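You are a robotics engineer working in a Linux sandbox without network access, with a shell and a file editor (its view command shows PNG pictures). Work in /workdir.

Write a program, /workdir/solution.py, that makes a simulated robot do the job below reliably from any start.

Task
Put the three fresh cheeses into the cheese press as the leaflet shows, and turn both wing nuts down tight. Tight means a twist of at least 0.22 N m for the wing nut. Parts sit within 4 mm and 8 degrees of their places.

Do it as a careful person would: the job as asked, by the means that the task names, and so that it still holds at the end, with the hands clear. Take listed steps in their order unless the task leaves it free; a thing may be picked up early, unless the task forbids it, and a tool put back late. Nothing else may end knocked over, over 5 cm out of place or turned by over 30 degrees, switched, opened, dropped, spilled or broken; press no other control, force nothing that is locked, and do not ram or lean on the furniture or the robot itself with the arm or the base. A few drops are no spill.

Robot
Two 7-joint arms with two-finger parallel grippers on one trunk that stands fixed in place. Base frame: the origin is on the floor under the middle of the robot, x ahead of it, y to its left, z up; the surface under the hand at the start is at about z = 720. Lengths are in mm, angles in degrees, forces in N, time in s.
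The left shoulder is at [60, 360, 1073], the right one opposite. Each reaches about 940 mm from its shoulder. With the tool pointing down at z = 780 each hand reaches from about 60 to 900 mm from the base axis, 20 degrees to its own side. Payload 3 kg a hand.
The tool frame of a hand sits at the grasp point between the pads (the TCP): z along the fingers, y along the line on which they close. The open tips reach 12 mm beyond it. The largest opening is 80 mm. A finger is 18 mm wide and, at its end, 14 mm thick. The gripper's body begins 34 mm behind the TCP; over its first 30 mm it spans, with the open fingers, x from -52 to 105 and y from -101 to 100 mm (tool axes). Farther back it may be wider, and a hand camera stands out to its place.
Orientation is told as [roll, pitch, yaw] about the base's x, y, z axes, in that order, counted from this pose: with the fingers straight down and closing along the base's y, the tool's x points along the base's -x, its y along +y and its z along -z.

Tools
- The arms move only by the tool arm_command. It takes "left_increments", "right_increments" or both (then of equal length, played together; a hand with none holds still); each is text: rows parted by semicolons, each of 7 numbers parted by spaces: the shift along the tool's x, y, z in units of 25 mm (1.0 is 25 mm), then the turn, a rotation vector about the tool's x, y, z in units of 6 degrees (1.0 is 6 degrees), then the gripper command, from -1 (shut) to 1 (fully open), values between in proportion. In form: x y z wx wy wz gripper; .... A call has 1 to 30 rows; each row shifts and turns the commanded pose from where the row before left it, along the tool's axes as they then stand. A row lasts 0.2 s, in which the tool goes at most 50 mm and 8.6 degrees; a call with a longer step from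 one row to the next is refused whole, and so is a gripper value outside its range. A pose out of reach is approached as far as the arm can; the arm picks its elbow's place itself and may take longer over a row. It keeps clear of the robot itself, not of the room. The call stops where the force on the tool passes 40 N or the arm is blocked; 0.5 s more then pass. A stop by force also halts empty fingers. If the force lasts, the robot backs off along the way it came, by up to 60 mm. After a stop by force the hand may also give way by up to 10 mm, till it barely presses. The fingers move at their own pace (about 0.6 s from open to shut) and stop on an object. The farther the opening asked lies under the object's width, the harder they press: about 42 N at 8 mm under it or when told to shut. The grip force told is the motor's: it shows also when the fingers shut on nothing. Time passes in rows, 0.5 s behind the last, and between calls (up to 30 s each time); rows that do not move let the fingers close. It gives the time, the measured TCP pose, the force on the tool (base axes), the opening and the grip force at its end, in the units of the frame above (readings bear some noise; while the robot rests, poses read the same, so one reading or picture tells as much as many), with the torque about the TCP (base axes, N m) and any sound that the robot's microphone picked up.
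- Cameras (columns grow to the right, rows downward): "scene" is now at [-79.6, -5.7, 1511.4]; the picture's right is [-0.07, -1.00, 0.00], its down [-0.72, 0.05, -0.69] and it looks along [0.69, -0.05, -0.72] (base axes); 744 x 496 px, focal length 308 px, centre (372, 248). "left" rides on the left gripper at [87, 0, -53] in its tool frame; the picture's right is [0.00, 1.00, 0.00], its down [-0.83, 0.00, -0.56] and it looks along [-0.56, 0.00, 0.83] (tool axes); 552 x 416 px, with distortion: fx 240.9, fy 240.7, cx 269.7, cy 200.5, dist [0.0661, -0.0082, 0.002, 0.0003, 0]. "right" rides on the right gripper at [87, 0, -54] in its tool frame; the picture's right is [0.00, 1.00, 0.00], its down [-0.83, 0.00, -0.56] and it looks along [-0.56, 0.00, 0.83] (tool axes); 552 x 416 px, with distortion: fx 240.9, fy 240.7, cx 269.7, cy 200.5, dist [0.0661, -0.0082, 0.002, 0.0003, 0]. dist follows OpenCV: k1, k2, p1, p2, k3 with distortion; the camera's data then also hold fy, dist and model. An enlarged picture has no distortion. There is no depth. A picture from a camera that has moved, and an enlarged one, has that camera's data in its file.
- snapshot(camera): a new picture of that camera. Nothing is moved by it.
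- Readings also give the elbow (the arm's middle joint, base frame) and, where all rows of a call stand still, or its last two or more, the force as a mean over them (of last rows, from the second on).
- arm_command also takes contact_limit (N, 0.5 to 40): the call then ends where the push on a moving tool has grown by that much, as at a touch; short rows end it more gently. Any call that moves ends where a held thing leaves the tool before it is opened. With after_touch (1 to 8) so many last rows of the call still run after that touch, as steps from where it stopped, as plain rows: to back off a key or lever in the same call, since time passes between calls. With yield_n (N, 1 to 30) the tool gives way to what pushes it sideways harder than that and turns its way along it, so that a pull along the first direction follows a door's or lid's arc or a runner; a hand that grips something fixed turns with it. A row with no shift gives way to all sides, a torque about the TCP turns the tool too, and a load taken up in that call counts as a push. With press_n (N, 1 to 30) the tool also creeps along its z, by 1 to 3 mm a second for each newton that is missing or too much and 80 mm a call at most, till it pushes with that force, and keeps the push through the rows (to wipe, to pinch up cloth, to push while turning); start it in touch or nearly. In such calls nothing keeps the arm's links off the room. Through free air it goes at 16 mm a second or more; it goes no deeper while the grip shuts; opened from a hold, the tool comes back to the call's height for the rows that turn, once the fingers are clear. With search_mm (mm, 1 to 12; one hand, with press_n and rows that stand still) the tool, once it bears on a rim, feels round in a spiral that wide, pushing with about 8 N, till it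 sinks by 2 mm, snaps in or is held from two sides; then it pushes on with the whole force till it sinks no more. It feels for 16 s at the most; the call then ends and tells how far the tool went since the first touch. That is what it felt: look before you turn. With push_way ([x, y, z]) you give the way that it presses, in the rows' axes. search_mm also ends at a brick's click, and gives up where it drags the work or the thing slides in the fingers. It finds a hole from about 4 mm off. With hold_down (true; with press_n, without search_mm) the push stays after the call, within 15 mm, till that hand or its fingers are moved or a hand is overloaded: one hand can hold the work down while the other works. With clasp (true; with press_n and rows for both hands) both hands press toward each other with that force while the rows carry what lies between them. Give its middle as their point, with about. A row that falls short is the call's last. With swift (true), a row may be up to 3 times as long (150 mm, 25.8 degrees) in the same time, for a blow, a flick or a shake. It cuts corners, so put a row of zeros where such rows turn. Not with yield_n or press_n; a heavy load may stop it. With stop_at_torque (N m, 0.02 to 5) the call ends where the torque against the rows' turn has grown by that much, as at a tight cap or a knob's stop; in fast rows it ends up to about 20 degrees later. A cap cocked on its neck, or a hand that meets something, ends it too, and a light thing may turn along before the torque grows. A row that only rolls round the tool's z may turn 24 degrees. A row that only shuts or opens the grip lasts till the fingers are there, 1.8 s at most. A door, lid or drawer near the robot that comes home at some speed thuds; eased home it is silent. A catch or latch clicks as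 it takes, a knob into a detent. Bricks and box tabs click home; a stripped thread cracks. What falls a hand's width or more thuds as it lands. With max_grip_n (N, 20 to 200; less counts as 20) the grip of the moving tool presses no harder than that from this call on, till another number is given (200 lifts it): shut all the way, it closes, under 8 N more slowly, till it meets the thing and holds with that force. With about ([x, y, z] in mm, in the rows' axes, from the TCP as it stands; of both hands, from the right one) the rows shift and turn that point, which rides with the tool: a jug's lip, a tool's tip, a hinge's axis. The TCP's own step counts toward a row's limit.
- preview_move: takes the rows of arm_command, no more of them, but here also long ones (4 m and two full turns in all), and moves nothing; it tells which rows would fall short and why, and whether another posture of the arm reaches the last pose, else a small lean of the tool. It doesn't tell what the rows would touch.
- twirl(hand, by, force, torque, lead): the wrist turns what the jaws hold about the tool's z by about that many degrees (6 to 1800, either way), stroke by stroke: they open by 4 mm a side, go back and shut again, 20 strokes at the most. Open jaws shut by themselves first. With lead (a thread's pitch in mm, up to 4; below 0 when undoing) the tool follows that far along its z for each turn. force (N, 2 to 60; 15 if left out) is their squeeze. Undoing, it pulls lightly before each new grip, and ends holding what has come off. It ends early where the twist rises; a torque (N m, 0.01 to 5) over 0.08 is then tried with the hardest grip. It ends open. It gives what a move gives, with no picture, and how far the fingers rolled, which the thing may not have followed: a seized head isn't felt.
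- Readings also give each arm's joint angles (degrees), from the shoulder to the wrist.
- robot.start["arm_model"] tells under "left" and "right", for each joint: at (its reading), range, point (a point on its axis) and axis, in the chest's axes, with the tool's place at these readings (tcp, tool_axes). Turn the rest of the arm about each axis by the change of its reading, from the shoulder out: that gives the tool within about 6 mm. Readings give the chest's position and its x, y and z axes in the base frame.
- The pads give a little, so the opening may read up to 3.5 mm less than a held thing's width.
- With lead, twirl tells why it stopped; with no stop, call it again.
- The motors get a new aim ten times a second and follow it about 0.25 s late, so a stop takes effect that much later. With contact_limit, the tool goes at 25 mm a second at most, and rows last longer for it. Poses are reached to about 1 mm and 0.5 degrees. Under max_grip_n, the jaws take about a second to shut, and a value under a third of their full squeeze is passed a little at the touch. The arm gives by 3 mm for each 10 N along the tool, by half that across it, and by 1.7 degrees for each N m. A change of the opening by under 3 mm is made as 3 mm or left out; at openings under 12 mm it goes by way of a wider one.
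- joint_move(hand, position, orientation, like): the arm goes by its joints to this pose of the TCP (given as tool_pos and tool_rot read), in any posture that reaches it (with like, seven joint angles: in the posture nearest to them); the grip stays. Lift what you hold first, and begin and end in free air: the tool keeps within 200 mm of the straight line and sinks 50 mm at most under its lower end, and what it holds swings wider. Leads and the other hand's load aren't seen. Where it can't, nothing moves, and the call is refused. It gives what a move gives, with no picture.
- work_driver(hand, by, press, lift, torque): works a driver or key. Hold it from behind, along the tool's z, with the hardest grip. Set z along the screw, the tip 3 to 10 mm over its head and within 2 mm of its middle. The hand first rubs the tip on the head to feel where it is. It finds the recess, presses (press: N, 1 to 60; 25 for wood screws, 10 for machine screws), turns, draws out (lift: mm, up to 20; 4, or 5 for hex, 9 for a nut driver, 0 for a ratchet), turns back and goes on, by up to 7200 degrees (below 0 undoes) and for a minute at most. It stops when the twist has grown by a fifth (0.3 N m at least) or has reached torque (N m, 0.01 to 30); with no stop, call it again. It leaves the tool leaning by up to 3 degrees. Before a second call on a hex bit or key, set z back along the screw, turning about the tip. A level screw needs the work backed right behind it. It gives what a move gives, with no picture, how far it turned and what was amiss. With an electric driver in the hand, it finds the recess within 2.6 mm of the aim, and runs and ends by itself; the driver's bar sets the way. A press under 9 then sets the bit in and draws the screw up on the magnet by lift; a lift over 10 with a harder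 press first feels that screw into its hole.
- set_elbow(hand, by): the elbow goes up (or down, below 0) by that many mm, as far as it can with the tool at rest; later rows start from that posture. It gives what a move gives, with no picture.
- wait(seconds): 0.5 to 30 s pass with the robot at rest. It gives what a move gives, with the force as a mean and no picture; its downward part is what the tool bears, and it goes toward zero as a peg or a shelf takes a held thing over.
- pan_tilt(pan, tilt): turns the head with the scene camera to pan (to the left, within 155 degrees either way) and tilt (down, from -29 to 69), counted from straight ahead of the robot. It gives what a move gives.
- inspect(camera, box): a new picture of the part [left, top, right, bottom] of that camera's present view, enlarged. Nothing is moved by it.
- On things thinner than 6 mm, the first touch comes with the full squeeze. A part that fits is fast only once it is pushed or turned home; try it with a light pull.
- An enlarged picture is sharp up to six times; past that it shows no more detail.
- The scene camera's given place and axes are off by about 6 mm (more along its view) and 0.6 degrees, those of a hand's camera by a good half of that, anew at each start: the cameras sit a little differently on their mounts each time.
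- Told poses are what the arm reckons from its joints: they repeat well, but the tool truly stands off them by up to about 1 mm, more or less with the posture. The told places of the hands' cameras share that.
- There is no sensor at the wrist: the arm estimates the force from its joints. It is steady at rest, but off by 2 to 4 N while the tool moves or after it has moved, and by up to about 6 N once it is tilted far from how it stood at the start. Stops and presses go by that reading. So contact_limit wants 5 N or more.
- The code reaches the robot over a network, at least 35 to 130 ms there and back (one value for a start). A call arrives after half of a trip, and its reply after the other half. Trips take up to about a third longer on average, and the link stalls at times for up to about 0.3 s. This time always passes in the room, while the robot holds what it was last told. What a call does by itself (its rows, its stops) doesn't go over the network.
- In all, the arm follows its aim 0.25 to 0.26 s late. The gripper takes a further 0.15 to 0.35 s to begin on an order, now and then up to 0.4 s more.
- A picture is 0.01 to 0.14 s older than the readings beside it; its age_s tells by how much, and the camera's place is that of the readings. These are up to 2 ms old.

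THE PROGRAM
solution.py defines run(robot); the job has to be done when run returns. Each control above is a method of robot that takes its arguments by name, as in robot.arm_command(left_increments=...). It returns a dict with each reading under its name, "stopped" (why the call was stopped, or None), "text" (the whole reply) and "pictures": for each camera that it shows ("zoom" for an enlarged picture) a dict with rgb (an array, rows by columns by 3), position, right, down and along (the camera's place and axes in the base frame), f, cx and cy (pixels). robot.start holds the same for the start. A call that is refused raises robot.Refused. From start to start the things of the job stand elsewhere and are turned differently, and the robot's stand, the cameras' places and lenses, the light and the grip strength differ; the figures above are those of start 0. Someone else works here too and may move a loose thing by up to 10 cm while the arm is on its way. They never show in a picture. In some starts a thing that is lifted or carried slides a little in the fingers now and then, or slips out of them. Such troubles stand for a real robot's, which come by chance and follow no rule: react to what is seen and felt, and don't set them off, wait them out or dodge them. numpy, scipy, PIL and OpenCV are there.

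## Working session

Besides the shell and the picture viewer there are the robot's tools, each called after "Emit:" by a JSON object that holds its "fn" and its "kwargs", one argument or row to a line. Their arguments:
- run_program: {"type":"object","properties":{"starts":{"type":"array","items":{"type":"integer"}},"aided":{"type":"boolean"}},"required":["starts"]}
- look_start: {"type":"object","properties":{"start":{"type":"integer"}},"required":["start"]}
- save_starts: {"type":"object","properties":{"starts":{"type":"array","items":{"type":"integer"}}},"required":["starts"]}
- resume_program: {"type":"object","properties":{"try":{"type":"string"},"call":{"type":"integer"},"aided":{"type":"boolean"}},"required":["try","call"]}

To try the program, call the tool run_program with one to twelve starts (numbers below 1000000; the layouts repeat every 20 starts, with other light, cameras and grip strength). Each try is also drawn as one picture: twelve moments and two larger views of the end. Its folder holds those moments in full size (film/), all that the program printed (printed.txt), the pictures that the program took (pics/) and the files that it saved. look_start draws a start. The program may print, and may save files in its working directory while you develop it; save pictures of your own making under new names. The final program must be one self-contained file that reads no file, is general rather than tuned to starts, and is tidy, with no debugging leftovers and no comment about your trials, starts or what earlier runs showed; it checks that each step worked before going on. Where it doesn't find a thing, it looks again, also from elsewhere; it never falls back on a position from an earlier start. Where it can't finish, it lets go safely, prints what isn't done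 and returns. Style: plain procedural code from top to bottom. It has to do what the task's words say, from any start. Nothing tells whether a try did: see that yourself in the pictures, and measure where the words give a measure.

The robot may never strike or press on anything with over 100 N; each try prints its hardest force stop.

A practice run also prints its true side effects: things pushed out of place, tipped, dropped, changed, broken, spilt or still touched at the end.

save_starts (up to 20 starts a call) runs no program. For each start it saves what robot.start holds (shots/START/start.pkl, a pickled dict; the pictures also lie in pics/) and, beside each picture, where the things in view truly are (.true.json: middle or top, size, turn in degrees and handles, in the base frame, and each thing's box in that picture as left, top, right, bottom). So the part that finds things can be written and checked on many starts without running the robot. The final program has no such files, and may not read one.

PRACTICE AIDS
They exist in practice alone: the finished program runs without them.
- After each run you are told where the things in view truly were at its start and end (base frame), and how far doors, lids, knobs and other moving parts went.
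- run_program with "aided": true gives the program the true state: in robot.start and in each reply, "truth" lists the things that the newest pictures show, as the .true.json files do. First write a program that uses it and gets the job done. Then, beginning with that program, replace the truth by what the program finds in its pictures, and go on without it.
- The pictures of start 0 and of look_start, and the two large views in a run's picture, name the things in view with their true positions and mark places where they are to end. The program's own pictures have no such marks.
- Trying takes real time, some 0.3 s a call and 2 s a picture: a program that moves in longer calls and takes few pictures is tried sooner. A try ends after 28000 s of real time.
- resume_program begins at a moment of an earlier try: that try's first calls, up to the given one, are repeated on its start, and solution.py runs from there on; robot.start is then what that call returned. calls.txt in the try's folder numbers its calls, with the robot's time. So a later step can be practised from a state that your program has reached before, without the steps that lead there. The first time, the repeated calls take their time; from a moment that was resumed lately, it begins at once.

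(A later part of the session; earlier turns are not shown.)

```bash
cd /workdir; cat src/p1_geometry.py src/p3_motion.py
```

```text
"""Fills the cheese press as its leaflet shows and turns both wing nuts down tight.

Poses are 4 x 4 matrices in the base frame; lengths are in mm and angles in degrees.
Every thing is found by fitting the edges of its shape to the cameras' pictures.
"""
from functools import lru_cache, partial
from itertools import product
from types import SimpleNamespace

import cv2
import numpy as np
from numpy.linalg import inv, norm
from scipy.spatial.transform import Rotation

X, Y, Z = np.eye(3)
DOWN = np.diag([-1.0, 1.0, -1.0, 1.0])
HANDS = ("left", "right")
SIDE = {"left": 1, "right": -1}
OTHER = {"left": "right", "right": "left"}

world = SimpleNamespace()


class Trouble(Exception):
    """A step did not work out."""


# ---------------------------------------------------------------- poses

def unit(vector):
    return vector / np.maximum(norm(vector, axis=-1, keepdims=True), 1e-9)


def shift(offset):
    pose = np.eye(4)
    pose[:3, 3] = offset
    return pose


def turn(vector):
    """The rotation about a vector by as many degrees as it is long."""
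    pose = np.eye(4)
    pose[:3, :3] = cv2.Rodrigues(np.radians(vector))[0]
    return pose


def turn_about(point, vector):
    return shift(point) @ turn(vector) @ shift(-point)


def turn_of(pose):
    return Rotation.from_matrix(pose[:3, :3]).as_rotvec(degrees=True)


def turn_between(start, end):
    """The shortest rotation vector that takes one direction to another."""
    (a, b, c), (x, y, z) = start, end
    axis = np.array([b * z - c * y, c * x - a * z, a * y - b * x])
    sine = np.sqrt(axis @ axis)
    return axis * (np.degrees(np.arctan2(sine, start @ end)) / max(sine, 1e-9))


def apply(pose, points):
    return np.asarray(points, float) @ pose[:3, :3].T + pose[:3, 3]


def heading(vector):
    return np.degrees(np.arctan2(vector[1], vector[0]))


def bearing(degrees):
    return turn(degrees * Z)[:3, 0]


def wrap(degrees, period=360):
    return (degrees + period / 2) % period - period / 2


def lean(pose):
    """How far the pose's z axis is off the upright."""
    return np.degrees(np.arctan2(np.hypot(pose[0, 2], pose[1, 2]), pose[2, 2]))


# ---------------------------------------------------------------- arms

SHOULDER = {hand: np.array([60.0, 360.0 * SIDE[hand], 1073.0]) for hand in HANDS}
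UPPER_ARM, FOREARM, LONGEST_STRETCH, STEEPEST = 327.0, 393.0, 712.0, 62.0
WRIST_MIDDLE, WRIST_TRAVEL = 45.0, 164.0
RESTING_JOINTS = [-21, -30, 0, 150, 0, 60, -21]


def command(name, **arguments):
    """Calls the robot and keeps its newest readings."""
    try:
        reply = getattr(world.robot, name)(**arguments)
    except world.robot.Refused as refusal:
        raise Trouble(f"the robot refused {name}: {refusal}")
    if "left_tool_pos" in reply:
        world.reading = reply
        for thing in world.things:
            if thing.hand and (squeezing(thing.hand) or reply["stopped"]):
                thing.pose = tool(thing.hand) @ thing.grasp
    return reply


def tool(hand):
    pose = shift(world.reading[hand + "_tool_pos"])
    pose[:3, :3] = Rotation.from_euler("xyz", world.reading[hand + "_tool_rot"], degrees=True).as_matrix()
    return pose @ DOWN


def opening(hand):
    return world.reading[hand + "_gripper_width"]


def squeezing(hand):
    return world.reading[hand + "_finger_force"] > 0.8 and opening(hand) > 2


def load_of(hand):
    return next((thing for thing in world.things if thing.hand == hand), None)


def nearer_hand(point):
    return min(HANDS, key=lambda hand: norm(point - SHOULDER[hand]))


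def attitude(hand, pose):
    """The tool's swing from straight down, its yaw, and the wrist's roll from the middle of its travel."""
    swing = turn_between(-Z, pose[:3, 2])
    easy = heading(pose[:3, 3] - SHOULDER[hand]) - SIDE[hand] * WRIST_MIDDLE
    roll = wrap(heading(-(turn(-swing) @ pose)[:3, 0]) - easy)
    return swing, easy + roll, roll


def wrist(hand, pose):
    """Where the wrist's middle lies for a pose of the tool."""
    back = apply(pose, -207 * Z)
    inward = apply(turn(turn_between(-Z, pose[:3, 2])), unit((SHOULDER[hand] - back) * (1, 1, 0)))
    return back + 88 * inward


def stretch(hand, pose):
    return norm(wrist(hand, pose) - SHOULDER[hand])


def forearm_skin(hand, pose):
    """Points over the table on the end of the forearm, which bulges toward the robot's middle."""
    reach = wrist(hand, pose) - SHOULDER[hand]
    left = unit(np.cross(Z, reach))
    cosine = (reach @ reach + FOREARM ** 2 - UPPER_ARM ** 2) / (2 * FOREARM * norm(reach))
    along = apply(turn((np.degrees(np.arccos(min(1, cosine))) + 12) * left), unit(reach))
    axis = unit(np.cross(along, pose[:3, 2]))
    axis *= np.sign(axis @ left)
    centre = apply(pose, -207 * Z) + 88 * np.cross(axis, pose[:3, 2])
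    points = centre + FOREARM_SKIN @ np.array([along, -SIDE[hand] * axis, np.cross(along, axis)])
    return points[apply(inv(world.middle), points)[:, 0] > -225]


def glide(hand, start, end, step=40.0, angle=8.0):
    """Poses along a straight line, eased at both ends, that keep the wrist within its travel."""
    (swing, yaw, _), (last_swing, last_yaw, _) = attitude(hand, start), attitude(hand, end)
    way = end[:3, 3] - start[:3, 3]
    count = int(np.ceil(max(norm(way) / step, (norm(last_swing - swing) + abs(last_yaw - yaw)) / angle)))
    weights = np.r_[0.5, np.ones(count - 1), 0.5] if count > 2 else np.ones(max(count, 1))
    return [shift(start[:3, 3] + share * way) @ turn(swing + share * (last_swing - swing))
            @ turn((yaw + share * (last_yaw - yaw)) * Z) @ DOWN
            for share in np.cumsum(weights) / weights.sum()]


def rows_along(hand, poses):
    grip = world.jaws[hand] / 40 - 1
    steps = [inv(a) @ b for a, b in zip(poses, poses[1:])]
    rows = [(*step[:3, 3] / 25, *turn_of(step) / 6, grip) for step in steps]
    return {hand + "_increments": ";".join(" ".join(f"{value:.4f}" for value in row) for row in rows)}


def follow(hand, path, **options):
    """Plays a list of poses; returns why the arm stopped early, or None."""
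    poses = [tool(hand)] + path
    for first in range(0, len(path), 30):
        stopped = command("arm_command", **rows_along(hand, poses[first:first + 31]), **options)["stopped"]
        if stopped:
            return stopped
    if norm((tool(hand) - poses[-1])[:3, 3]) > 3:
        command("wait", seconds=1)
    return None


def move(hand, goal, step=40.0, **options):
    return follow(hand, glide(hand, tool(hand), goal, step), **options)


def settle(hand, goal, within=0.35):
    """Steps up to a pose until the arm reads as standing on it."""
    for _ in range(4):
        error = inv(tool(hand)) @ goal
        if norm(error[:3, 3]) < within and norm(turn_of(error)) < 0.6 * within:
            break
        move(hand, goal, 10)


def in_reach(hand, goals):
    """Asks the robot whether the arm can pass through these poses."""
    poses = [tool(hand)]
    for goal in goals:
        poses += glide(hand, poses[-1], goal, 400, 50)
    poses = poses if len(poses) <= 31 else poses[:1] + poses[:0:-2][::-1]
    try:
        return "fall short" not in command("preview_move", **rows_along(hand, poses))["text"]
    except Trouble:
        return False


def set_jaws(hand, width, force=200):
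    world.jaws[hand] = width
    command("arm_command", **rows_along(hand, [np.eye(4)] * 4), max_grip_n=force)


# ---------------------------------------------------------------- room for the hand

def gaps_around(points, ignore=()):
    """The least gap from some points to the table and to each thing near them; there is no room under the beam."""
    gaps = [points[:, 2].min() - world.table]
    for thing in world.things:
        if thing.hand is None and not any(thing is other for other in ignore):
            near = norm(points - middle(thing.kind, thing.pose), axis=1) < RADIUS[thing.kind] + 40
            near &= points[:, 2] < world.table + {"board": 50, "leaflet": 305}.get(thing.kind, 200)
            if thing.kind == "beam" and thing.placed:
                gaps.append(box_gap(apply(inv(thing.pose), points), (-16, -148, -BEAM_SEAT), (16, 148, 18)).min())
            elif near.any():
                gaps.append(gap_to(thing, points[near]).min())
    return np.array(gaps)


def pose_cost(hand, pose, width, ignore=(), finger_room=0.4):
    """How awkward a pose is for a hand: infinite where it is out of reach or would touch something."""
    swing = 180 - lean(pose)
    if swing > STEEPEST:
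        return np.inf
    fingers, body = (apply(pose, skin) for skin in hand_skin(round(width)))
    if min(fingers[:, 2].min() - finger_room, body[:, 2].min() - 4) < world.table:
        return np.inf
    roll = attitude(hand, pose)[2]
    spare_reach, spare_roll = LONGEST_STRETCH - stretch(hand, pose), WRIST_TRAVEL - 12 - abs(roll)
    if spare_reach < 0 or spare_roll < 0:
        return np.inf
    body = np.vstack([body, forearm_skin(hand, pose)]) if swing > 5 else body
    finger_gaps, body_gaps = gaps_around(fingers, ignore), gaps_around(body)
    if finger_gaps.min() < finger_room or body_gaps.min() < 4:
        return np.inf
    low = body[body[:, 2] < world.table + 220]
    beyond = np.max(np.abs(apply(inv(world.middle), low)[:, :2] - (-100, 0)) - (230, 560), initial=0)
    return (np.exp(-finger_gaps / 3).sum() + 4 * np.exp(-body_gaps / 7).sum() + beyond / 40
            + np.exp(-spare_reach / 12) + np.exp(-spare_roll / 20) + abs(roll) / 600 + (swing / 50) ** 2)


def free_room(hand, pose, ignore=()):
    """The least gap between the hand, with what it holds, and the things around."""
    points = list(hand_skin(round(opening(hand))))
    load = load_of(hand)
    if load:
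        points.append(apply(load.grasp, fixed_edges(load.kind)[:, :3]))
    return gaps_around(np.vstack([apply(pose, np.vstack(points)), forearm_skin(hand, pose)]), ignore).min()


def route(hand, goal):
    """The corners of the lowest level way to a pose that passes over everything."""
    start = tool(hand)
    wanted = min(14, free_room(hand, start) - 1, free_room(hand, goal) - 1)
    lowest = max(start[2, 3], goal[2, 3], world.table + 105 * (norm((goal - start)[:2, 3]) > 30))
    for height in np.arange(lowest, max(lowest + 1, world.table + 320), 15):
        corners = [shift((height - pose[2, 3]) * Z) @ pose for pose in (start, goal)]
        if all(free_room(hand, pose) >= wanted for pose in glide(hand, *corners, 20, 10)):
            break
    return corners + [goal]


def height_for(hand, pose, room):
    """The least height at which the hand, turned as in a pose, has this much room."""
    height = world.table + 20
    while height < world.table + 320:
        lacking = room - free_room(hand, shift((height - pose[2, 3]) * Z) @ pose)
        if lacking <= 0:
            break
        height += max(lacking, 4)
    return height


def skim(hand, corners):
    """Poses through some corners, each as low as the things on the way allow."""
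    poses = corners[:1] + [pose for leg in zip(corners, corners[1:]) for pose in glide(hand, *leg, 18, 5)]
    steps = np.arange(len(poses))
    rooms = np.minimum(free_room(hand, poses[0]) + 4 * steps, free_room(hand, poses[-1]) + 4 * steps[::-1])
    heights = np.array([height_for(hand, pose, min(room - 1, 14)) for pose, room in zip(poses, rooms)])
    heights[[0, -1]] = np.maximum(heights[[0, -1]], (poses[0][2, 3], poses[-1][2, 3]))
    heights = (heights[:, None] - 25 * np.abs(steps[:, None] - steps).clip(1) + 25).max(0)
    return [shift((height - pose[2, 3]) * Z) @ pose for pose, height in zip(poses, heights)]


def low_route(hand, goal):
    """The corners of a way that carries a load low, straight on or by a lane in front of the press."""
    start = tool(hand)
    ways = [skim(hand, [start, goal])]
    for lane in (-50, -90) if norm((goal - start)[:2, 3]) > 60 else ():
        first, last = (shift(min(0, lane - apply(inv(world.middle), pose[:3, 3])[0]) * world.middle[:3, 0]) @ pose
                       for pose in (start, goal))
        ways += [skim(hand, [start, last, goal]), skim(hand, [start, first, last, goal])]
    return min(ways, key=lambda way: sum((pose[2, 3] - world.table - 20) ** 2 for pose in way)) + [goal]


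def check_load(hand):
    load = load_of(hand)
    if load and not squeezing(hand):
        lose(load, f"the {load.kind} has slipped out of the {hand} hand")


def go_towards(hand, goal):
    """Takes the hand through free air towards a pose; returns whether it has arrived."""
    path = [tool(hand)]
    for corner in (low_route if load_of(hand) else route)(hand, goal):
        if not np.allclose(corner, path[-1], atol=1e-3):
            path += glide(hand, path[-1], corner, 34 if load_of(hand) else 40)
    stopped = follow(hand, path[1:])
    check_load(hand)
    if stopped:
        move(hand, shift(30 * Z) @ tool(hand))
    error = inv(tool(hand)) @ goal
    return norm(error[:3, 3]) < 5 and norm(turn_of(error)) < 3


def travel(hand, goal):
    if not (go_towards(hand, goal) or go_towards(hand, goal)):
        raise Trouble(f"the {hand} hand does not get to its place")


def park(hand):
    """Takes the hand out of the way, and undoes the twist that the arm gathers as it works."""
    goal = shift((430, 500 * SIDE[hand], 1020)) @ DOWN
    if norm((goal - tool(hand))[:3, 3]) > 15:
        if not go_towards(hand, goal):
            go_towards(hand, goal)
        if np.abs(np.subtract(world.reading[hand + "_joint angles"], RESTING_JOINTS)).max() > 20:
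            move(hand, shift(max(0, (goal - tool(hand))[2, 3]) * Z) @ tool(hand))
            command("joint_move", hand=hand, position=goal[:3, 3].tolist(), orientation=[0, 0, 0],
                    like=RESTING_JOINTS)
```

```bash
cd /workdir; cat src/p6_handle.py
```

```text
# ---------------------------------------------------------------- choosing a grip
# A hold is the tool's pose in the frame of a part. A place is a seat on a base thing.

OPEN_BY, LET_GO_BY, STAND_OFF = 15, 10, 70
HUB_TO_EDGE = 6.9
ACROSS = turn(-90 * Z) @ DOWN
HUB = turn(-22.5 * Z) @ shift(15 * Z) @ DOWN


def make_place(base, offset, entry=0.0, floor=0.0, spin_step=15, leaning=False):
    """Above the seat, the part first meets the base at entry, and the fingers have to stay over floor."""
    return SimpleNamespace(base=base, offset=offset, entry=entry, floor=floor, spin_step=spin_step, leaning=leaning)


def seat(place):
    return place.base.pose @ place.offset


def cheapest_first(options):
    return sorted((option for option in options if np.isfinite(option[0])), key=lambda option: option[0])


def both_ways(*angles):
    return sorted({side * angle for angle in angles for side in (1, -1)})


def rolled(nut):
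    """By how many degrees one wing of a lying nut points up; a little counts as none."""
    return wrap(heading(nut.pose[2, :3]) - 90, 180) * (abs(nut.pose[2, 0]) > 0.16)


def tip_holds(nut, tilt):
    """The best few holds across the wings' tips from one direction: the pads cover the tips and clear the ground."""
    frame, found = shift(14 * Z) @ turn(np.clip(rolled(nut), -24, 24) * Z) @ turn(tilt * X) @ ACROSS, []
    if 180 - lean(nut.pose @ frame) > STEEPEST:
        return []
    fingers = np.vstack([hand_skin(40 + OPEN_BY)[0] - back * Z for back in (0, 1.2, 2.4)])
    for x, z in product(both_ways(0, 1.5, 3, 4.5, 6), np.arange(2, 10.1, 0.5)):
        hold = frame @ shift((-x, 0, -z))
        along, _, deep = apply(inv(hold), [(21, 0, 14), (-21, 0, 14)]).T
        gap = gaps_around(apply(nut.pose @ hold, fingers), [nut]).min()
        margins = np.array([9.5 - abs(along).max(), 12 - deep.max(), gap + 1])
        if margins.min() > 1.4:
            found.append((4 * np.exp(-margins / 1.5).sum(), hold, 40))
    return cheapest_first(found)[:6:2]


def nut_holds(nut):
    """Holds on the hub's faces, across the wings' tips, across the hub from its foot, and on one wing.

    A nut with one wing on the ground tends to roll out of a hold on its tips, so that is the last resort for it.
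    """
    found = []
    for face, roll, skew in product((90, -90), both_ways(0, 10, 15, 20, 25), both_ways(0, 4, 8, 12, 16)):
        frame = shift(5.5 * Z) @ turn(roll * Z) @ turn((face + skew) * X) @ DOWN
        found += [(0.7 + abs(roll) / 25 + abs(skew) / 12, frame @ shift(-max(14.6, 13.9 + abs(roll) / 9) * Z), 11)]
    if not (rolled(nut) and any(ways_to_pick(hand, nut, hold, width) for _, hold, width in found for hand in HANDS)):
        for tilt in both_ways(0, 20, 35, 45, 55, 67, 78, 90, 102, 115, 135, 160, 180):
            found += tip_holds(nut, tilt)
    found += [(2.0, turn(tilt * Y) @ shift(4 * Z) @ DOWN, 18) for tilt in both_ways(160, 180)]
    for end, tilt in product((1, -1), (-20, 0, 20, 40, 60, 90, 120)):
        frame = shift((16 * end, 0, 16 - max(tilt, 0) / 25)) @ turn(end * tilt * Y) @ DOWN
        found += [(1.0, frame @ shift((-3 * end * (tilt > 100), 0, -8)), 2 * WING_HALF)]
    return [option for option in found if nut.pose[2, :3] @ option[1][:3, 2] < -0.45]


def holds(thing, final):
    """The ways to hold a part, as (drawback, hold, width): those that bring it to its seat, or all."""
    if thing.kind == "nut":
        return [(0, HUB, 17)] if final else nut_holds(thing)
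    if thing.kind == "beam":
        ways = product(both_ways(0, 47, 100, 120, 135), both_ways(0, 6, 12, 18), (5.5, 14.5))
        return [(abs(slant) / 10 + abs(y) / 120 + up / 5, shift((0, y, 9)) @ turn(slant * Y) @ shift(up * Z) @ ACROSS,
                 32 + abs(slant) // 6) for y, slant, up in ([(47, 0, 5.5)] if final else ways)]
    width, heights = {"mould": (60, (52, 40)), "cheese": (51, (37, 27)), "follower": (24, (35, 28))}[thing.kind]
    ways = [(height, tilt, width) for height in heights for tilt in (0, 12, 25, 40, 55)]
    if not final:
        ways += [(heights[1], tilt, width) for tilt in (70, 90)]
        ways += [(15 if thing.kind == "mould" else 5, tilt, 2 * GIRTH[thing.kind]) for tilt in (115, 135, 160)]
    return [(tilt / 80 + 0.8 * (height < heights[0]), shift(height * Z) @ turn(tip * Y) @ DOWN, width)
            for height, tilt, width in ways for tip in both_ways(tilt)]


def release_pose(place, hold, width):
    """Where the tool lets go of a part: as near to its seat as the fingers get."""
    pose = seat(place) @ hold
    lowest = apply(pose, hand_skin(round(width + LET_GO_BY))[0])[:, 2].min() - seat(place)[2, 3]
    return shift(max(0, place.floor - lowest) * Z) @ pose


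def put_cost(hand, place, hold, width, ignore):
    """The cost of the pose in which a part is let go; it is higher where something blocks the camera's sight."""
    if place.leaning and abs(width - 11) > 3:
        return np.inf
    pose = release_pose(place, hold, width)
    cost = pose_cost(hand, pose, width + LET_GO_BY, ignore) + abs(wrap(lean(place.offset), 90)) / 25
    if np.isfinite(cost) and place.base.kind != "board":
        sight = apply(pose, np.linspace(0.4, 0.9, 9)[:, None] * world.mount[hand][:3, 3])
        cost += 1.5 * np.exp(-max(0, gaps_around(sight, ignore).min()) / 8)
    return cost


def ways_to_put(hand, hold, width, places, ignore=()):
    """(cost, place, hold) for each way to bring a part with this hold to one of the places."""
    spun = [(place, turn(spin * Z) @ hold) for place in places for spin in range(0, 360, place.spin_step)]
    return cheapest_first((put_cost(hand, place, hold, width, ignore), place, hold) for place, hold in spun)


def ways_to_pick(hand, thing, hold, width):
    if thing.kind == "nut":
        spun = [hold, hold @ turn(180 * Z)]
    else:
        spun = [turn(spin * Z) @ hold for spin in range(0, 360, 180 if thing.kind == "beam" else 15)]
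    return cheapest_first((pose_cost(hand, thing.pose @ hold, width + OPEN_BY, [thing]), hold) for hold in spun)


def clear_approach(hand, thing, hold, width):
    """Whether the fingers have room on their way to a part, and to close on it."""
    pose = thing.pose @ hold
    return (gaps_around(apply(pose, hand_skin(round(width))[0]), [thing]).min() > -1
            and all(np.isfinite(pose_cost(hand, pose @ shift(-back * Z), width + OPEN_BY, [thing]))
                    for back in np.linspace(15, STAND_OFF, 4)))


def choose(things, places):
    """The easiest (hand, thing, hold, width) with which one of the things gets to one of the places, or None."""
    starts, options = [], []
    for thing in things if places else ():
        for (drawback, hold, width), hand in product(holds(thing, places[0].base.kind != "board"), HANDS):
            starts += [(drawback + cost, hand, thing, spun, width)
                       for cost, spun in ways_to_pick(hand, thing, hold, width)[:3]]
    for cost, hand, thing, hold, width in cheapest_first(starts)[:300]:
        if len(options) < 16 and clear_approach(hand, thing, hold, width):
            options = cheapest_first(options + [
                (cost + more, release_pose(place, last, width), hand, thing, hold, width)
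                for more, place, last in ways_to_put(hand, hold, width, places, [thing])[:1]])
    for _, release, hand, thing, hold, width in options:
        pose = thing.pose @ hold
        park(OTHER[hand])
        if in_reach(hand, [shift(120 * Z) @ pose, pose, shift(120 * Z) @ release, release]):
            return hand, thing, hold, width
    return None


# ---------------------------------------------------------------- picking and putting

def squeeze_gently(hand, width):
    """Holds a cheese with a few newtons, so that it keeps no dent."""
    asked = width - 1.4
    for attempt in range(3):
        if attempt:
            set_jaws(hand, width + 4)
        set_jaws(hand, asked)
        squeeze = command("wait", seconds=0.8)[hand + "_finger_force"]
        if squeeze > 2.8:
            break
        asked -= (4 - squeeze) / 4.5


def grip(hand, thing, width):
    """Shuts the fingers on a part, and notes how it then sits between them."""
    if thing.kind == "cheese":
        squeeze_gently(hand, width)
    else:
        set_jaws(hand, 0, 35)
        command("wait", seconds=0.8)
    if abs(opening(hand) - width) > 6 or not squeezing(hand):
        set_jaws(hand, width + OPEN_BY)
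        move(hand, tool(hand) @ shift(-STAND_OFF * Z), 12)
        lose(thing, f"the fingers have missed the {thing.kind}")
    grasp = inv(tool(hand)) @ thing.pose
    if abs(grasp[1, 2]) < 0.1:
        grasp = turn_about(apply(grasp, HEIGHT[thing.kind] / 2 * Z),
                           turn_between(grasp[:3, 2], unit(grasp[:3, 2] * (1, 0, 1)))) @ grasp
        grasp[1, 3] = 0
    thing.hand, thing.grasp = hand, grasp


def fit_load(hand, views):
    """Measures how the held part sits in the fingers."""
    load, frame, fits = load_of(hand), tool(hand), []
    loose = load.kind == "nut" and abs(load.grasp[1, 1]) < 0.8
    spread = (2, 1, 2, 6, 6, 6) if loose else (2, 0.3, 2, 0.5, 4, 0.5)
    slips = [*product((0, 5, -5, 10, 16, 22), (0, 10, -10)), *product((0, 7, 14), both_ways(25, 40, 55, 70, 85))]
    for sag, swing in slips:
        start = frame @ turn(swing * Y) @ inv(frame) @ shift(-sag * Z) @ frame @ load.grasp
        if abs(swing) > 10:
            start, _ = refine(load.kind, start, views, np.multiply(spread, 2), [load], COARSE, frame)
        fits.append(refine(load.kind, start, views, spread, [load], axes=frame))
        if fits[0][1] > 0.6 or abs(swing) > 10 and best(fits)[1] > 0.55:
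            break
    pose, score = max(fits, key=lambda fit: fit[1] - min(norm((fit[0] - load.pose)[:3, 3]), 20) / 100)
    if score > 0.45:
        load.pose, load.grasp = pose, inv(frame) @ pose
    return score


def look_at_load(hand):
    load = load_of(hand)
    if load.kind == "beam":
        views = [picture_of(hand, apply(tool(hand), (x, 0, -4)), radius) for x, radius in ((80, 16), (30, 200))]
    else:
        views = [picture_of(hand, middle(load.kind, load.pose) - 10 * Z, RADIUS[load.kind] + 15)]
    return views[0], fit_load(hand, views)


def still_fits(hand, thing, hold):
    """Looks at a part from where the hand stands; returns whether the hold is still good for it."""
    expected = thing.pose @ hold
    examine(thing, [picture_of(hand, middle(thing.kind, thing.pose), RADIUS[thing.kind] + 20)])
    change = inv(expected) @ thing.pose @ hold
    return (norm(change[:3, 3]) < 10 and norm(turn_of(change)) < 8
            and np.isfinite(pose_cost(hand, thing.pose @ hold, opening(hand), [thing], -0.7)))


def reach_for(hand, thing, pose):
    """Brings the open fingers around a part; for a wing tip on the ground, they feel their way further down."""
    settle(hand, pose @ shift(-25 * Z))
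    if move(hand, pose, 2.5, contact_limit=6):
        if norm((tool(hand) - pose)[:3, 3]) > 3.5:
            move(hand, pose @ shift(-STAND_OFF * Z), 15)
            lose(thing, f"the fingers meet something on their way to the {thing.kind}")
        move(hand, shift(0.6 * Z) @ tool(hand))
    if thing.kind == "nut" and rolled(thing) and opening(hand) > 45:
        move(hand, shift(-2.5 * Z) @ pose, 0.8, contact_limit=6)


def pick(things, places):
    """Lifts the thing that is easiest to bring to one of the places; returns the hand, or None if none is."""
    for _ in range(4):
        choice = choose(things, places)
        if choice is None:
            return None
        hand, thing, hold, width = choice
        set_jaws(hand, width + OPEN_BY)
        travel(hand, thing.pose @ hold @ shift(-STAND_OFF * Z))
        if still_fits(hand, thing, hold):
            move(hand, thing.pose @ hold @ shift(-26 * Z), 15)
            if still_fits(hand, thing, hold):
                break
            move(hand, tool(hand) @ shift((26 - STAND_OFF) * Z), 15)
    else:
        raise Trouble(f"the {thing.kind} is seen differently at each look")
    reach_for(hand, thing, thing.pose @ hold)
    grip(hand, thing, width)
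    move(hand, shift(25 * Z) @ tool(hand), 8)
    check_load(hand)
    look_at_load(hand)
    return hand


def fit_base(base, view):
    """Corrects the place of the bed or a mould by a close picture."""
    starts = [base.pose, slide(base.kind, [base.pose], view, 8)[0][1]]
    pose, score = best(refine(base.kind, start, [view], level(2, 0.05), [base]) for start in starts)
    if score < 0.2:
        raise Trouble(f"the {base.kind} is not where it was")
    if score > 0.6 or score > 0.45 and norm((pose - base.pose)[:3, 3]) < 2.5:
        base.pose = pose


def fit_rods(views, spread):
    """Corrects the place of the bed by close pictures of its rods; returns whether they show them well."""
    bed = the("bed")
    starts = [bed.pose] + [shift(2.5 * bearing(way)) @ bed.pose for way in range(0, 360, 60)]
    fits = [refine("rods", start, views, spread, [bed]) for start in starts]
    pose, score = fits[0] if fits[0][1] > 0.55 else best(fits)
    if score > 0.5:
        move_bed(shift((bed.pose - pose)[2, 3] * Z) @ pose)
    return score > 0.5


def line_up(hand, place, hold):
    """Holds the part just over its place; returns the pose in which to let go of it."""
    load = load_of(hand)
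    spin = hold @ load.grasp

    def poses():
        held = spin @ inv(load.grasp)
        return shift((place.entry + 9) * Z) @ seat(place) @ held, release_pose(place, held, opening(hand))

    if place.base.kind == "bed" and load.kind == "beam":
        travel(hand, shift(place.base.pose[:3, :3] @ (-40, 0, -26)) @ poses()[0])
        views = [picture_of(hand, apply(place.base.pose, (0, y, ROD_TOP - 8)), 14) for y in RODS]
        if not fit_rods(views, (2, 2, 1, 0.001, 0.001, 0.5)):
            raise Trouble("the rods are not where they were")
        move(hand, shift(28 * Z) @ tool(hand), 10)
    if place.base.kind == "bed" and load.kind == "nut":
        travel(hand, shift(14 * Z) @ poses()[0])
        if not fit_rods([picture_of(hand, apply(seat(place), place.entry * Z), 25)], level(2, 0.001)):
            raise Trouble("the rod is not where it was")
    travel(hand, poses()[0])
    for _ in range(3):
        view, score = look_at_load(hand)
        if norm(turn_of(inv(tool(hand)) @ poses()[0])) > 25 or score < 0.35 and place.base.kind != "board":
            raise Trouble(f"the {load.kind} has shifted in the fingers")
        if place.base.kind == "board":
            return poses()[1]
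        if load.kind in ("beam", "nut"):
            fit_rods([view], level(1, 0.001))
        else:
            fit_base(place.base, view)
        hover, release = poses()
        change = inv(tool(hand)) @ hover
        settle(hand, hover)
        if norm(change[:3, 3]) < 2 and norm(turn_of(change)) < 2:
            break
    return release


def feel_for_edge(hand, release):
    """Feels for the board's edge with the hub of the held nut; returns the pose of release, corrected by that."""
    board = the("board")
    inward = board.pose[:3, 0]
    move(hand, shift(4 * Z) @ release, 2.5)
    touched = move(hand, shift(4 * Z + (HUB_TO_EDGE + 5) * inward) @ release, 1, contact_limit=5)
    error = (tool(hand) - release)[:3, 3] @ inward - HUB_TO_EDGE
    if touched and abs(error) < 4.5:
        board.pose, release = shift(error * inward) @ board.pose, shift(error * inward) @ release
    settle(hand, shift(4 * Z) @ release)
    return release


def let_go(hand):
    load_of(hand).hand = None
    set_jaws(hand, min(80, opening(hand) + LET_GO_BY))
    command("wait", seconds=0.5)
    move(hand, shift(60 * Z) @ tool(hand), 12)


def way_to(hand, places):
    """The easiest (place, hold) that the arm reaches with what it holds, or None."""
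    for _, place, hold in ways_to_put(hand, inv(load_of(hand).grasp), opening(hand), places)[:12]:
        hover = shift((place.entry + 9) * Z) @ seat(place) @ hold
        if in_reach(hand, route(hand, hover) + [release_pose(place, hold, opening(hand))]):
            return place, hold
    return None


def put(hand, places):
    """Lowers the held part onto the easiest of the places and lets go; returns whether it has."""
    load = load_of(hand)
    for _ in range(3):
        way = way_to(hand, places)
        if way is None:
            break
        release = line_up(hand, *way)
        if way[0].leaning:
            release = feel_for_edge(hand, release)
        hover, expected = tool(hand), release @ load.grasp
        move(hand, release, 2.5, contact_limit=7)
        check_load(hand)
        if way[0].base.kind != "board":
            look_at_load(hand)
        if way[0].base.kind == "board" or load.pose[2, 3] - expected[2, 3] < 3.5:
            let_go(hand)
            load.pose = respin(load.kind, seat(way[0]), load.pose)
            return True
        move(hand, hover, 5)
    return False


def free_spots(thing):
    """The best few free spots, in the board's frame: roomy ones that both hands reach."""
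    board, spots = the("board"), []
    rows = (-160,) if thing.kind == "beam" else (-150, -70, 0, 70) if thing.kind == "nut" else (-70, -35, 0, 35, 70)
    foot = (fixed_edges("beam") if thing.kind == "beam" else ring(30, 0))[:, :3] * (1, 1, 0)
    for x, y in product(rows, range(-380, 381, 20)):
        offset = shift((x, y, 0 if x < -140 else 12 if x < 20 and y < -130 else 10))
        pose = board.pose @ offset
        points = apply(pose, foot + 6 * Z)
        room = gaps_around(points + 12 * Z, [thing, board])[1:].min(initial=40)
        if gaps_around(points, [thing]).min() > 3 and room > 12 and norm((pose - thing.pose)[:2, 3]) > 15:
            far = max(norm(pose[:2, 3] - SHOULDER[hand][:2]) for hand in HANDS)
            spots.append((far / 5 - min(room, 40), offset))
    return [offset for _, offset in cheapest_first(spots)[:12:4]]


def standing_places(thing):
    """Free places for a part to stand; it may be set down a little tipped, and then drops onto its foot."""
    board, spots = the("board"), free_spots(thing)
    if thing.kind == "beam":
        return [make_place(board, spot, floor=2, spin_step=180) for spot in spots]
    girth, tips = GIRTH[thing.kind], (0, 12, 24) + (33,) * (thing.kind == "nut")
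    return [make_place(board, spot @ shift(girth * np.sin(np.radians(tip)) * Z) @ turn(tip * Y), floor=2 - tip / 3)
            for spot, tip in product(spots, tips)]


def leaning_places(nut):
    """Free places for a nut to lean on the board's front edge, with its foot on the table and its wings level.

    It is laid there by the hub's faces, and can then be taken by the wings' tips and stood up.
    """
    board, places = the("board"), []
    for y in SIDE[nearer_hand(nut.pose[:3, 3])] * np.array([200, 260, 320, 380]):
        offset = shift((-123 - HUB_TO_EDGE, y, -1)) @ turn(81 * Y) @ shift(-9 * X) @ turn(90 * Z)
        if gaps_around(apply(board.pose, ring(32, 20, y)[:, :3] - 120 * X), [nut, board]).min() > 15:
            places.append(make_place(board, offset, floor=-6, spin_step=180, leaning=True))
    return places


def lying_places(thing, tips=(90, 120)):
    """Free places for a part to lie, tipped over toward the robot."""
    places, kind = [], thing.kind
    for spot, yaw, tip in product(free_spots(thing)[:2], (-120, -90, -60), tips if kind in PARTS else ()):
        tipped = turn(yaw * Z) @ turn(tip * X) @ shift(-HEIGHT[kind] / 3 * Z)
        lying = shift((-1 - apply(tipped, fixed_edges(kind)[:, :3])[:, 2].min()) * Z) @ tipped
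        places.append(make_place(the("board"), spot @ lying, 0, 2 - lying[2, 3], 180 if kind == "nut" else 15))
    return places


def places_aside(thing):
    """The places to set a part down in, from the best way for it to rest to the worst."""
    yield standing_places(thing)
    if thing.kind == "nut":
        yield leaning_places(thing)
    yield lying_places(thing)
    yield lying_places(thing, (180,))
```

```bash
cd /workdir; cat src/p7_steps.py src/p8_nuts.py src/p9_main.py
```

```text
# ---------------------------------------------------------------- the steps of the leaflet

def beyond_reach(bed):
    """By how much the farther rod stands too far for a hand that points straight down."""
    rods = [apply(bed, y * Y) for y in RODS]
    return max(norm((rod - SHOULDER[nearer_hand(rod)])[:2]) for rod in rods) - 785


def clear_beam_away():
    """Lays the beam in front of the board, while there is still room for the hand between it and the press."""
    beam = the("beam")
    if gap_to(the("bed"), beam.pose[:3, 3]) < 105:
        hand = pick([beam], standing_places(beam))
        if hand:
            set_aside(hand)


def draw_bed_near():
    """Slides the empty bed a little on its board, if a rod is out of reach."""
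    bed = the("bed")
    if beyond_reach(bed.pose) < 3:
        return
    rim = np.vstack([outline([(48, 148, z), (-48, 148, z), (-48, -148, z), (48, -148, z)], 5) for z in (8, 20, 32)])
    options = []
    for x, y, yaw in product(range(0, -41, -5), range(-30, 31, 10), range(-10, 11, 2)):
        goal = shift((x, y, 0)) @ bed.pose @ turn(yaw * Z)
        way = norm((goal - world.bed_start)[:2, 3])
        if way < 42 and gaps_around(apply(goal, rim[:, :3]), [bed]).min() > 5:
            options.append((max(beyond_reach(goal), -10) + way / 6 + abs(yaw) / 3, goal))
    grips = cheapest_first((pose_cost(hand, bed.pose @ hold, 30), hand, hold) for hand in HANDS
                           for hold in (shift((-39.5, 0, BED_TOP + 8)) @ turn(yaw * Z) @ DOWN for yaw in (90, -90)))
    if not options or not grips:
        raise Trouble("the bed cannot be drawn within reach")
    goal, (_, hand, hold) = cheapest_first(options)[0][1], grips[0]
    park(OTHER[hand])
    set_jaws(hand, 30)
    travel(hand, shift(30 * Z) @ bed.pose @ hold)
    fit_base(bed, picture_of(hand, apply(bed.pose, BED_TOP * Z), 70))
    move(hand, bed.pose @ hold, 4, contact_limit=8)
    set_jaws(hand, 0)
    move(hand, goal @ inv(bed.pose) @ tool(hand), 2.5)
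    set_jaws(hand, 28)
    move(hand, shift(60 * Z) @ tool(hand), 12)
    bed.pose = goal
    find_bed_again()


def place_for(kind, y):
    """The seat of a part, at the recess or the rod that lies y along the bed."""
    bed = the("bed")
    if kind == "mould":
        return make_place(bed, shift((0, y, RECESS_FLOOR)), BED_TOP - RECESS_FLOOR)
    if kind == "beam":
        return make_place(bed, shift(BEAM_SEAT * Z), ROD_TOP - BEAM_SEAT, -20, 180)
    if kind == "nut":
        return make_place(bed, shift((0, y, NUT_SEAT)), ROD_TOP - NUT_SEAT)
    mould = min(things_of("mould", True), key=lambda mould: norm(mould.pose[:3, 3] - apply(bed.pose, y * Y)))
    height = SEAT[kind] - SEAT["mould"]
    return make_place(mould, shift(height * Z), HEIGHT["mould"] - height, HEIGHT["mould"] - height + 2.5)


def lower_and_let_go(hand):
    move(hand, shift((world.table + 13 - tool(hand)[2, 3]) * Z) @ tool(hand), 5, contact_limit=6)
    let_go(hand)


def set_aside(hand):
    """Puts the held part on a free spot; if it sits badly in the fingers, it is set down however it comes to lie."""
    load = load_of(hand)
    if not any(put(hand, places) for places in places_aside(load)):
        for spot in free_spots(load)[:1]:
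            travel(hand, shift(apply(the("board").pose @ spot, 110 * Z)) @ DOWN)
        lower_and_let_go(hand)
        lose(load, f"the {load.kind} sat badly in the fingers")


def awkwardness(part, point):
    """How hard a part would be to get at if it lay at a point: hemmed in, far off or near the table's edge."""
    others = [thing for thing in world.things if thing is not part and thing.kind != "board" and not thing.placed]
    hemmed = sum(max(0, 70 - gap_to(thing, np.append(point[:2], world.table + 20))) for thing in others)
    far = min(norm((point - SHOULDER[hand])[:2]) for hand in HANDS)
    return hemmed + max(0, far - 680) / 2 + 2 * max(0, -150 - apply(inv(world.middle), point)[0])


def pushes(part, way, length):
    """(cost, hand, first pose) for the ways in which the shut fingertips can push a part along a direction."""
    centre, tips, found = middle(part.kind, part.pose), hand_skin(0)[0], []
    ground = apply(part.pose, fixed_edges(part.kind)[:, :3])[:, 2].min()
    swings = [0 * Z] + [swing * bearing(side) for swing in (15, 30, 45) for side in range(0, 360, 45)]
    for swing, yaw, aside in product(swings, range(0, 360, 45), (0, 10, -10)):
        pose = shift(centre + aside * np.cross(Z, way)) @ turn(swing) @ turn((heading(way) + yaw) * Z) @ DOWN
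        pose = shift((ground + 3 - apply(pose, tips)[:, 2].min()) * Z) @ pose
        while (gap := gap_to(part, apply(pose, tips)).min()) < 5:
            pose = shift((gap - 7) * way) @ pose
        for hand in HANDS:
            cost = abs(aside) / 10 + max(0, -5 * pose[:3, 2] @ way)
            for step in (0 * Z, length * way, length / 2 * way, 35 * Z, 70 * Z):
                cost += pose_cost(hand, shift(step) @ pose, 0, [part]) if np.isfinite(cost) else 0
            found.append((cost, hand, pose))
    return cheapest_first(found)


def nudge(part, length=40):
    """Pushes a part that no grip gets at towards more room."""
    points, centre = apply(part.pose, inner_points(part.kind)) + 2 * Z, middle(part.kind, part.pose)
    options = []
    for way in map(bearing, range(0, 360, 30)):
        if all(gaps_around(points + step * way, [part]).min() > 0 for step in range(10, length, 10)):
            drawback = awkwardness(part, centre + length * way)
            options += [(drawback + cost / 3, hand, pose, way) for cost, hand, pose in pushes(part, way, length)[:2]]
    for _, hand, pose, way in cheapest_first(options):
        park(OTHER[hand])
        if in_reach(hand, [shift(70 * Z) @ pose, pose, shift(length * way) @ pose]):
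            set_jaws(hand, 0, 20)
            travel(hand, shift(35 * Z) @ pose)
            if not move(hand, pose, 4, contact_limit=7):
                move(hand, shift(length * way) @ pose, 3, contact_limit=8)
            move(hand, shift(60 * Z - 8 * way) @ tool(hand), 12)
            lose(part, f"no grip gets at the {part.kind}, so it was pushed into the open")


def fetch(kind, place):
    """Lifts a loose part with a hold that brings it to its place; one that has dropped on the press comes first.

    A part that lies awkwardly is first stood on a free spot, or at least laid there, and gripped anew.
    """
    parts = [part for part in things_of(kind, False) if over_bed(part.pose[:3, 3])] or things_of(kind, False)
    if not parts:
        raise Trouble(f"no loose {kind} is left")
    plain = [part for part in parts if part.kind != "nut" and lean(part.pose) < 25]
    hand = pick(plain, [place])
    if hand:
        return hand
    part = min(parts, key=lambda part: lean(part.pose))
    for _ in range(8):
        if part.kind != "beam":
            study(part)
        hand = pick([part], [place])
        if hand:
            return hand
        hand = next(filter(None, (pick([part], places) for places in places_aside(part))), None)
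        if hand is None:
            break
        set_aside(hand)
    nudge(part)
    raise Trouble(f"no {part.kind} can be brought to its place")


def on_seat(kind, pose, seated):
    x, y, z = (pose - seated)[:3, 3]
    return np.hypot(x, y) < 6 and abs(z) < 3.5 and lean(pose) < {"mould": 4, "beam": 3}.get(kind, 9)


def sits_right(hand, part):
    """Whether the pictures show a part on its seat; if not, it is taken to be where they show it."""
    kind, seated, centre = part.kind, part.pose, middle(part.kind, part.pose)
    views = [picture_of(hand, centre, RADIUS[kind] + 20)]
    for side in (40, -40, None):
        raised = [shift(up * Z) @ seated for up in ((0,) if len(views) == 1 else range(0, 61, 6))]
        pose, score = best(refine(kind, start, views, (2, 2, 2, 4, 4, 4), [part]) for start in raised)
        if score > 0.4 and on_seat(kind, pose, seated):
            return True
        if side:
            way = Z + 0.5 * bearing(heading(SHOULDER[hand] - centre) + side)
            views.append(look(hand, centre, RADIUS[kind] + 30, 130 + RADIUS[kind], way))
    if score < 0.4:
        lose(part, f"the {kind} is not seen on its seat")
    part.pose = pose
    return False


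def put_in(kind, y=0):
    """Brings a mould, a cheese, a follower or the beam to its seat, unless one has dropped into it."""
    place = place_for(kind, y)
    for part, recess in product(things_of(kind, False), RECESSES):
        part.placed |= on_seat(kind, part.pose, seat(place_for(kind, recess)))
    if any(norm((part.pose - seat(place))[:3, 3]) < 10 for part in things_of(kind, True)):
        return
    hand = fetch(kind, place)
    part = load_of(hand)
    if not put(hand, [place]):
        raise Trouble(f"the {kind} does not go down to its seat")
    part.placed = sits_right(hand, part)
    if not part.placed:
        raise Trouble(f"the {kind} does not sit right")


# ---------------------------------------------------------------- screwing the wing nuts

PITCH, PAST_WINGS, LOOSE_HEIGHT = 1.25, 52, 1.2
TWIST = 0.5


def roll(hand, by, step=22.5, **options):
    """Turns the tool about its own axis, clockwise as seen from above; returns why it stopped early, or None."""
    count = max(1, int(np.ceil(abs(by) / step)))
    poses = [turn(by * row / count * Z) for row in range(count + 1)]
    return command("arm_command", **rows_along(hand, poses), **options)["stopped"]


def roll_left(hand, pose):
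    """How far the wrist can still turn clockwise."""
    return attitude(hand, pose)[2] + WRIST_TRAVEL - 20


def wound_back(hand, pose, spin_step):
    """The pose, spun about its axis so that it leaves the wrist the most room to turn clockwise."""
    spun = [pose @ turn(spin * Z) for spin in range(0, 360, spin_step)]
    return max(spun, key=lambda pose: roll_left(hand, pose) * (roll_left(hand, pose) < 2 * WRIST_TRAVEL - 38))


def over_seat(nut):
    return apply(inv(the("bed").pose), nut.pose[:3, 3])[2] - NUT_SEAT


def on_rod(nut, place):
    return norm((nut.pose - seat(place))[:2, 3]) < 4 and -4 < over_seat(nut) < place.entry + 1


def centre_on_rod(nut, place):
    spin = heading((inv(seat(place)) @ nut.pose)[:3, 0])
    nut.pose = seat(place) @ shift(over_seat(nut) * Z) @ turn(spin * Z)


def catch_thread(hand, place):
    """Sets the held nut on a rod and turns it until a light pull no longer lifts it; returns whether it is fast."""
    nut = load_of(hand)
    for _ in range(3):
        if not on_rod(nut, place):
            pose = wound_back(hand, seat(place) @ inv(nut.grasp), 10)
            move(hand, line_up(hand, place, inv(seat(place)) @ pose), 1.5, contact_limit=5)
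        for _ in range(3):
            if over_seat(nut) > 9:
                roll(hand, 30, 6, press_n=4)
        if over_seat(nut) > 11:
            roll(hand, 0, press_n=8, search_mm=3)
        if over_seat(nut) < 11:
            roll(hand, roll_left(hand, tool(hand)), 15, press_n=4, stop_at_torque=TWIST)
        check_load(hand)
        if move(hand, shift(18 * Z) @ tool(hand), 1, contact_limit=6) and over_seat(nut) < 11:
            return True
    return False


def take_hub(hand, nut):
    """Opens past the wings, winds the wrist back and grips the nut's hub, with the fingers just behind its wings."""
    pose = wound_back(hand, nut.pose @ HUB, 180)
    if opening(hand) < PAST_WINGS - 3:
        set_jaws(hand, PAST_WINGS)
    back = roll_left(hand, tool(hand)) - roll_left(hand, pose)
    if abs(back) > 8:
        roll(hand, back)
    move(hand, pose, 5, contact_limit=10)
    set_jaws(hand, 0, 35)
    if not squeezing(hand) or opening(hand) > 24:
        leave_nut(hand)
        raise Trouble("the fingers have missed the nut's hub")


def leave_nut(hand):
    set_jaws(hand, PAST_WINGS)
    move(hand, shift(50 * Z) @ tool(hand), 12)


def stroke(hand, nut, most, step, **options):
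    """Grips a nut anew and turns it on; returns how far the hand went, and whether the twist stopped it."""
    take_hub(hand, nut)
    before = tool(hand)
    stopped = roll(hand, min(most, roll_left(hand, before)), step, stop_at_torque=TWIST, **options)
    turned = roll_left(hand, before) - roll_left(hand, tool(hand))
    followed = max(0, turned - 12) if stopped else turned
    nut.pose = nut.pose @ shift(-PITCH * followed / 360 * Z) @ turn(-followed * Z)
    return turned, bool(stopped)


def run_down(hand, nut):
    """Spins a nut down to just over the beam."""
    while over_seat(nut) > LOOSE_HEIGHT:
        if stroke(hand, nut, 180, 22.5, press_n=3)[1]:
            break


def see_on_rod(hand, nut):
    """Brings the open hand over a nut on its rod, and measures how high the nut stands and how it is turned."""
    park(OTHER[hand])
    set_jaws(hand, PAST_WINGS)
    travel(hand, shift(40 * Z) @ wound_back(hand, nut.pose @ HUB, 180))
    view = picture_of(hand, middle("nut", nut.pose), 42)
    poses = [nut.pose @ turn(spin * Z) for spin in range(-90, 90, 10)]
    pose, score = best_fit("nut", poses, [view], 12, (2, 2, 1.5, 0.1, 0.1, 5), [nut])
    if score < 0.45:
        raise Trouble("the nut is not seen on its rod")
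    nut.pose = pose


def start_nut(y):
    """Brings a nut onto a rod, unless one has dropped onto it, and spins it down."""
    place = place_for("nut", y)
    if any(on_rod(nut, place) for nut in things_of("nut", True)):
        return
    nut = next((nut for nut in things_of("nut", False) if on_rod(nut, place) and lean(nut.pose) < 20), None)
    if nut:
        hand = nearer_hand(nut.pose[:3, 3])
        centre_on_rod(nut, place)
        see_on_rod(hand, nut)
        take_hub(hand, nut)
        nut.hand, nut.grasp = hand, inv(tool(hand)) @ nut.pose
    else:
        hand = fetch("nut", place)
        nut = load_of(hand)
    if not catch_thread(hand, place):
        raise Trouble("the nut does not take the thread")
    look_at_load(hand)
    move_bed(shift((nut.pose - seat(place))[:3, 3] * (1, 1, 0)) @ the("bed").pose)
    centre_on_rod(nut, place)
    nut.hand, nut.placed = None, True
    run_down(hand, nut)
    leave_nut(hand)


def tighten():
    """Turns the nuts down by turns, until neither gives way to the twist any more."""
    firm = 0
    for nut in sorted(things_of("nut"), key=lambda nut: nut.pose[1, 3]) * 10:
        hand = nearer_hand(nut.pose[:3, 3])
        see_on_rod(hand, nut)
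        if over_seat(nut) > LOOSE_HEIGHT + 1:
            run_down(hand, nut)
        turned, stopped = stroke(hand, nut, 120, 4)
        firm = firm + 1 if stopped and turned < 24 and over_seat(nut) < 3 else 0
        if not stopped:
            stroke(hand, nut, 120, 4)
        leave_nut(hand)
        if firm == 2:
            return
    raise Trouble("the nuts do not come tight")


# ---------------------------------------------------------------- the job

def get_ready():
    for hand in HANDS:
        park(hand)
    for hand in HANDS:
        calibrate(hand)
    find_press()
    world.bed_start = the("bed").pose


def find_parts():
    survey()
    if missing():
        raise Trouble(f"a {missing()[0]} is not in sight")


def recover(setbacks):
    """Empties the hands and looks for whatever has gone astray; after several setbacks, also for the press."""
    for hand in HANDS:
        if load_of(hand):
            check_load(hand)
            set_aside(hand)
    for hand in HANDS:
        park(hand)
        set_jaws(hand, 80)
    if things_of("leaflet"):
        if setbacks % 3 == 0:
            find_bed_again()
        if not things_of("beam"):
            find_beam(world.lost_at)
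        for kind in missing():
            find_again(kind, world.lost_at)
        if missing():
            raise Trouble(f"a {missing()[0]} is not in sight")


def withdraw(hand):
    """Sets down what the hand still holds, and takes the hand clear of the press."""
    try:
        if load_of(hand):
            lower_and_let_go(hand)
        park(hand)
    except Trouble as trouble:
        print(trouble)


def plan():
    """The steps of the job, as (name, action)."""
    steps = [("find the press", get_ready), ("find the parts", find_parts),
             ("clear the beam away", clear_beam_away), ("draw the bed near", draw_bed_near)]
    steps += [(f"put the {where} {kind} in", partial(put_in, kind, y)) for kind in ("mould", "cheese", "follower")
              for where, y in (("right", RECESSES[0]), ("left", RECESSES[2]), ("middle", RECESSES[1]))]
    steps += [("put the beam on", partial(put_in, "beam"))]
    steps += [(f"start the {where} nut", partial(start_nut, y)) for where, y in zip(("right", "left"), RODS)]
    return steps + [("tighten the nuts", tighten)]


def run(robot):
    begin(robot)
    steps, setbacks = plan(), 0
    while steps and setbacks < 10:
        try:
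            if setbacks:
                recover(setbacks)
            steps[0][1]()
            steps, setbacks = steps[1:], 0
        except Trouble as trouble:
            print(f"{steps[0][0]}: {trouble}")
            setbacks += 1
    for hand in HANDS:
        withdraw(hand)
    if steps:
        print("Not done: " + ", ".join(name for name, _ in steps))
    else:
        print("The press is filled and both nuts are tight.")
```

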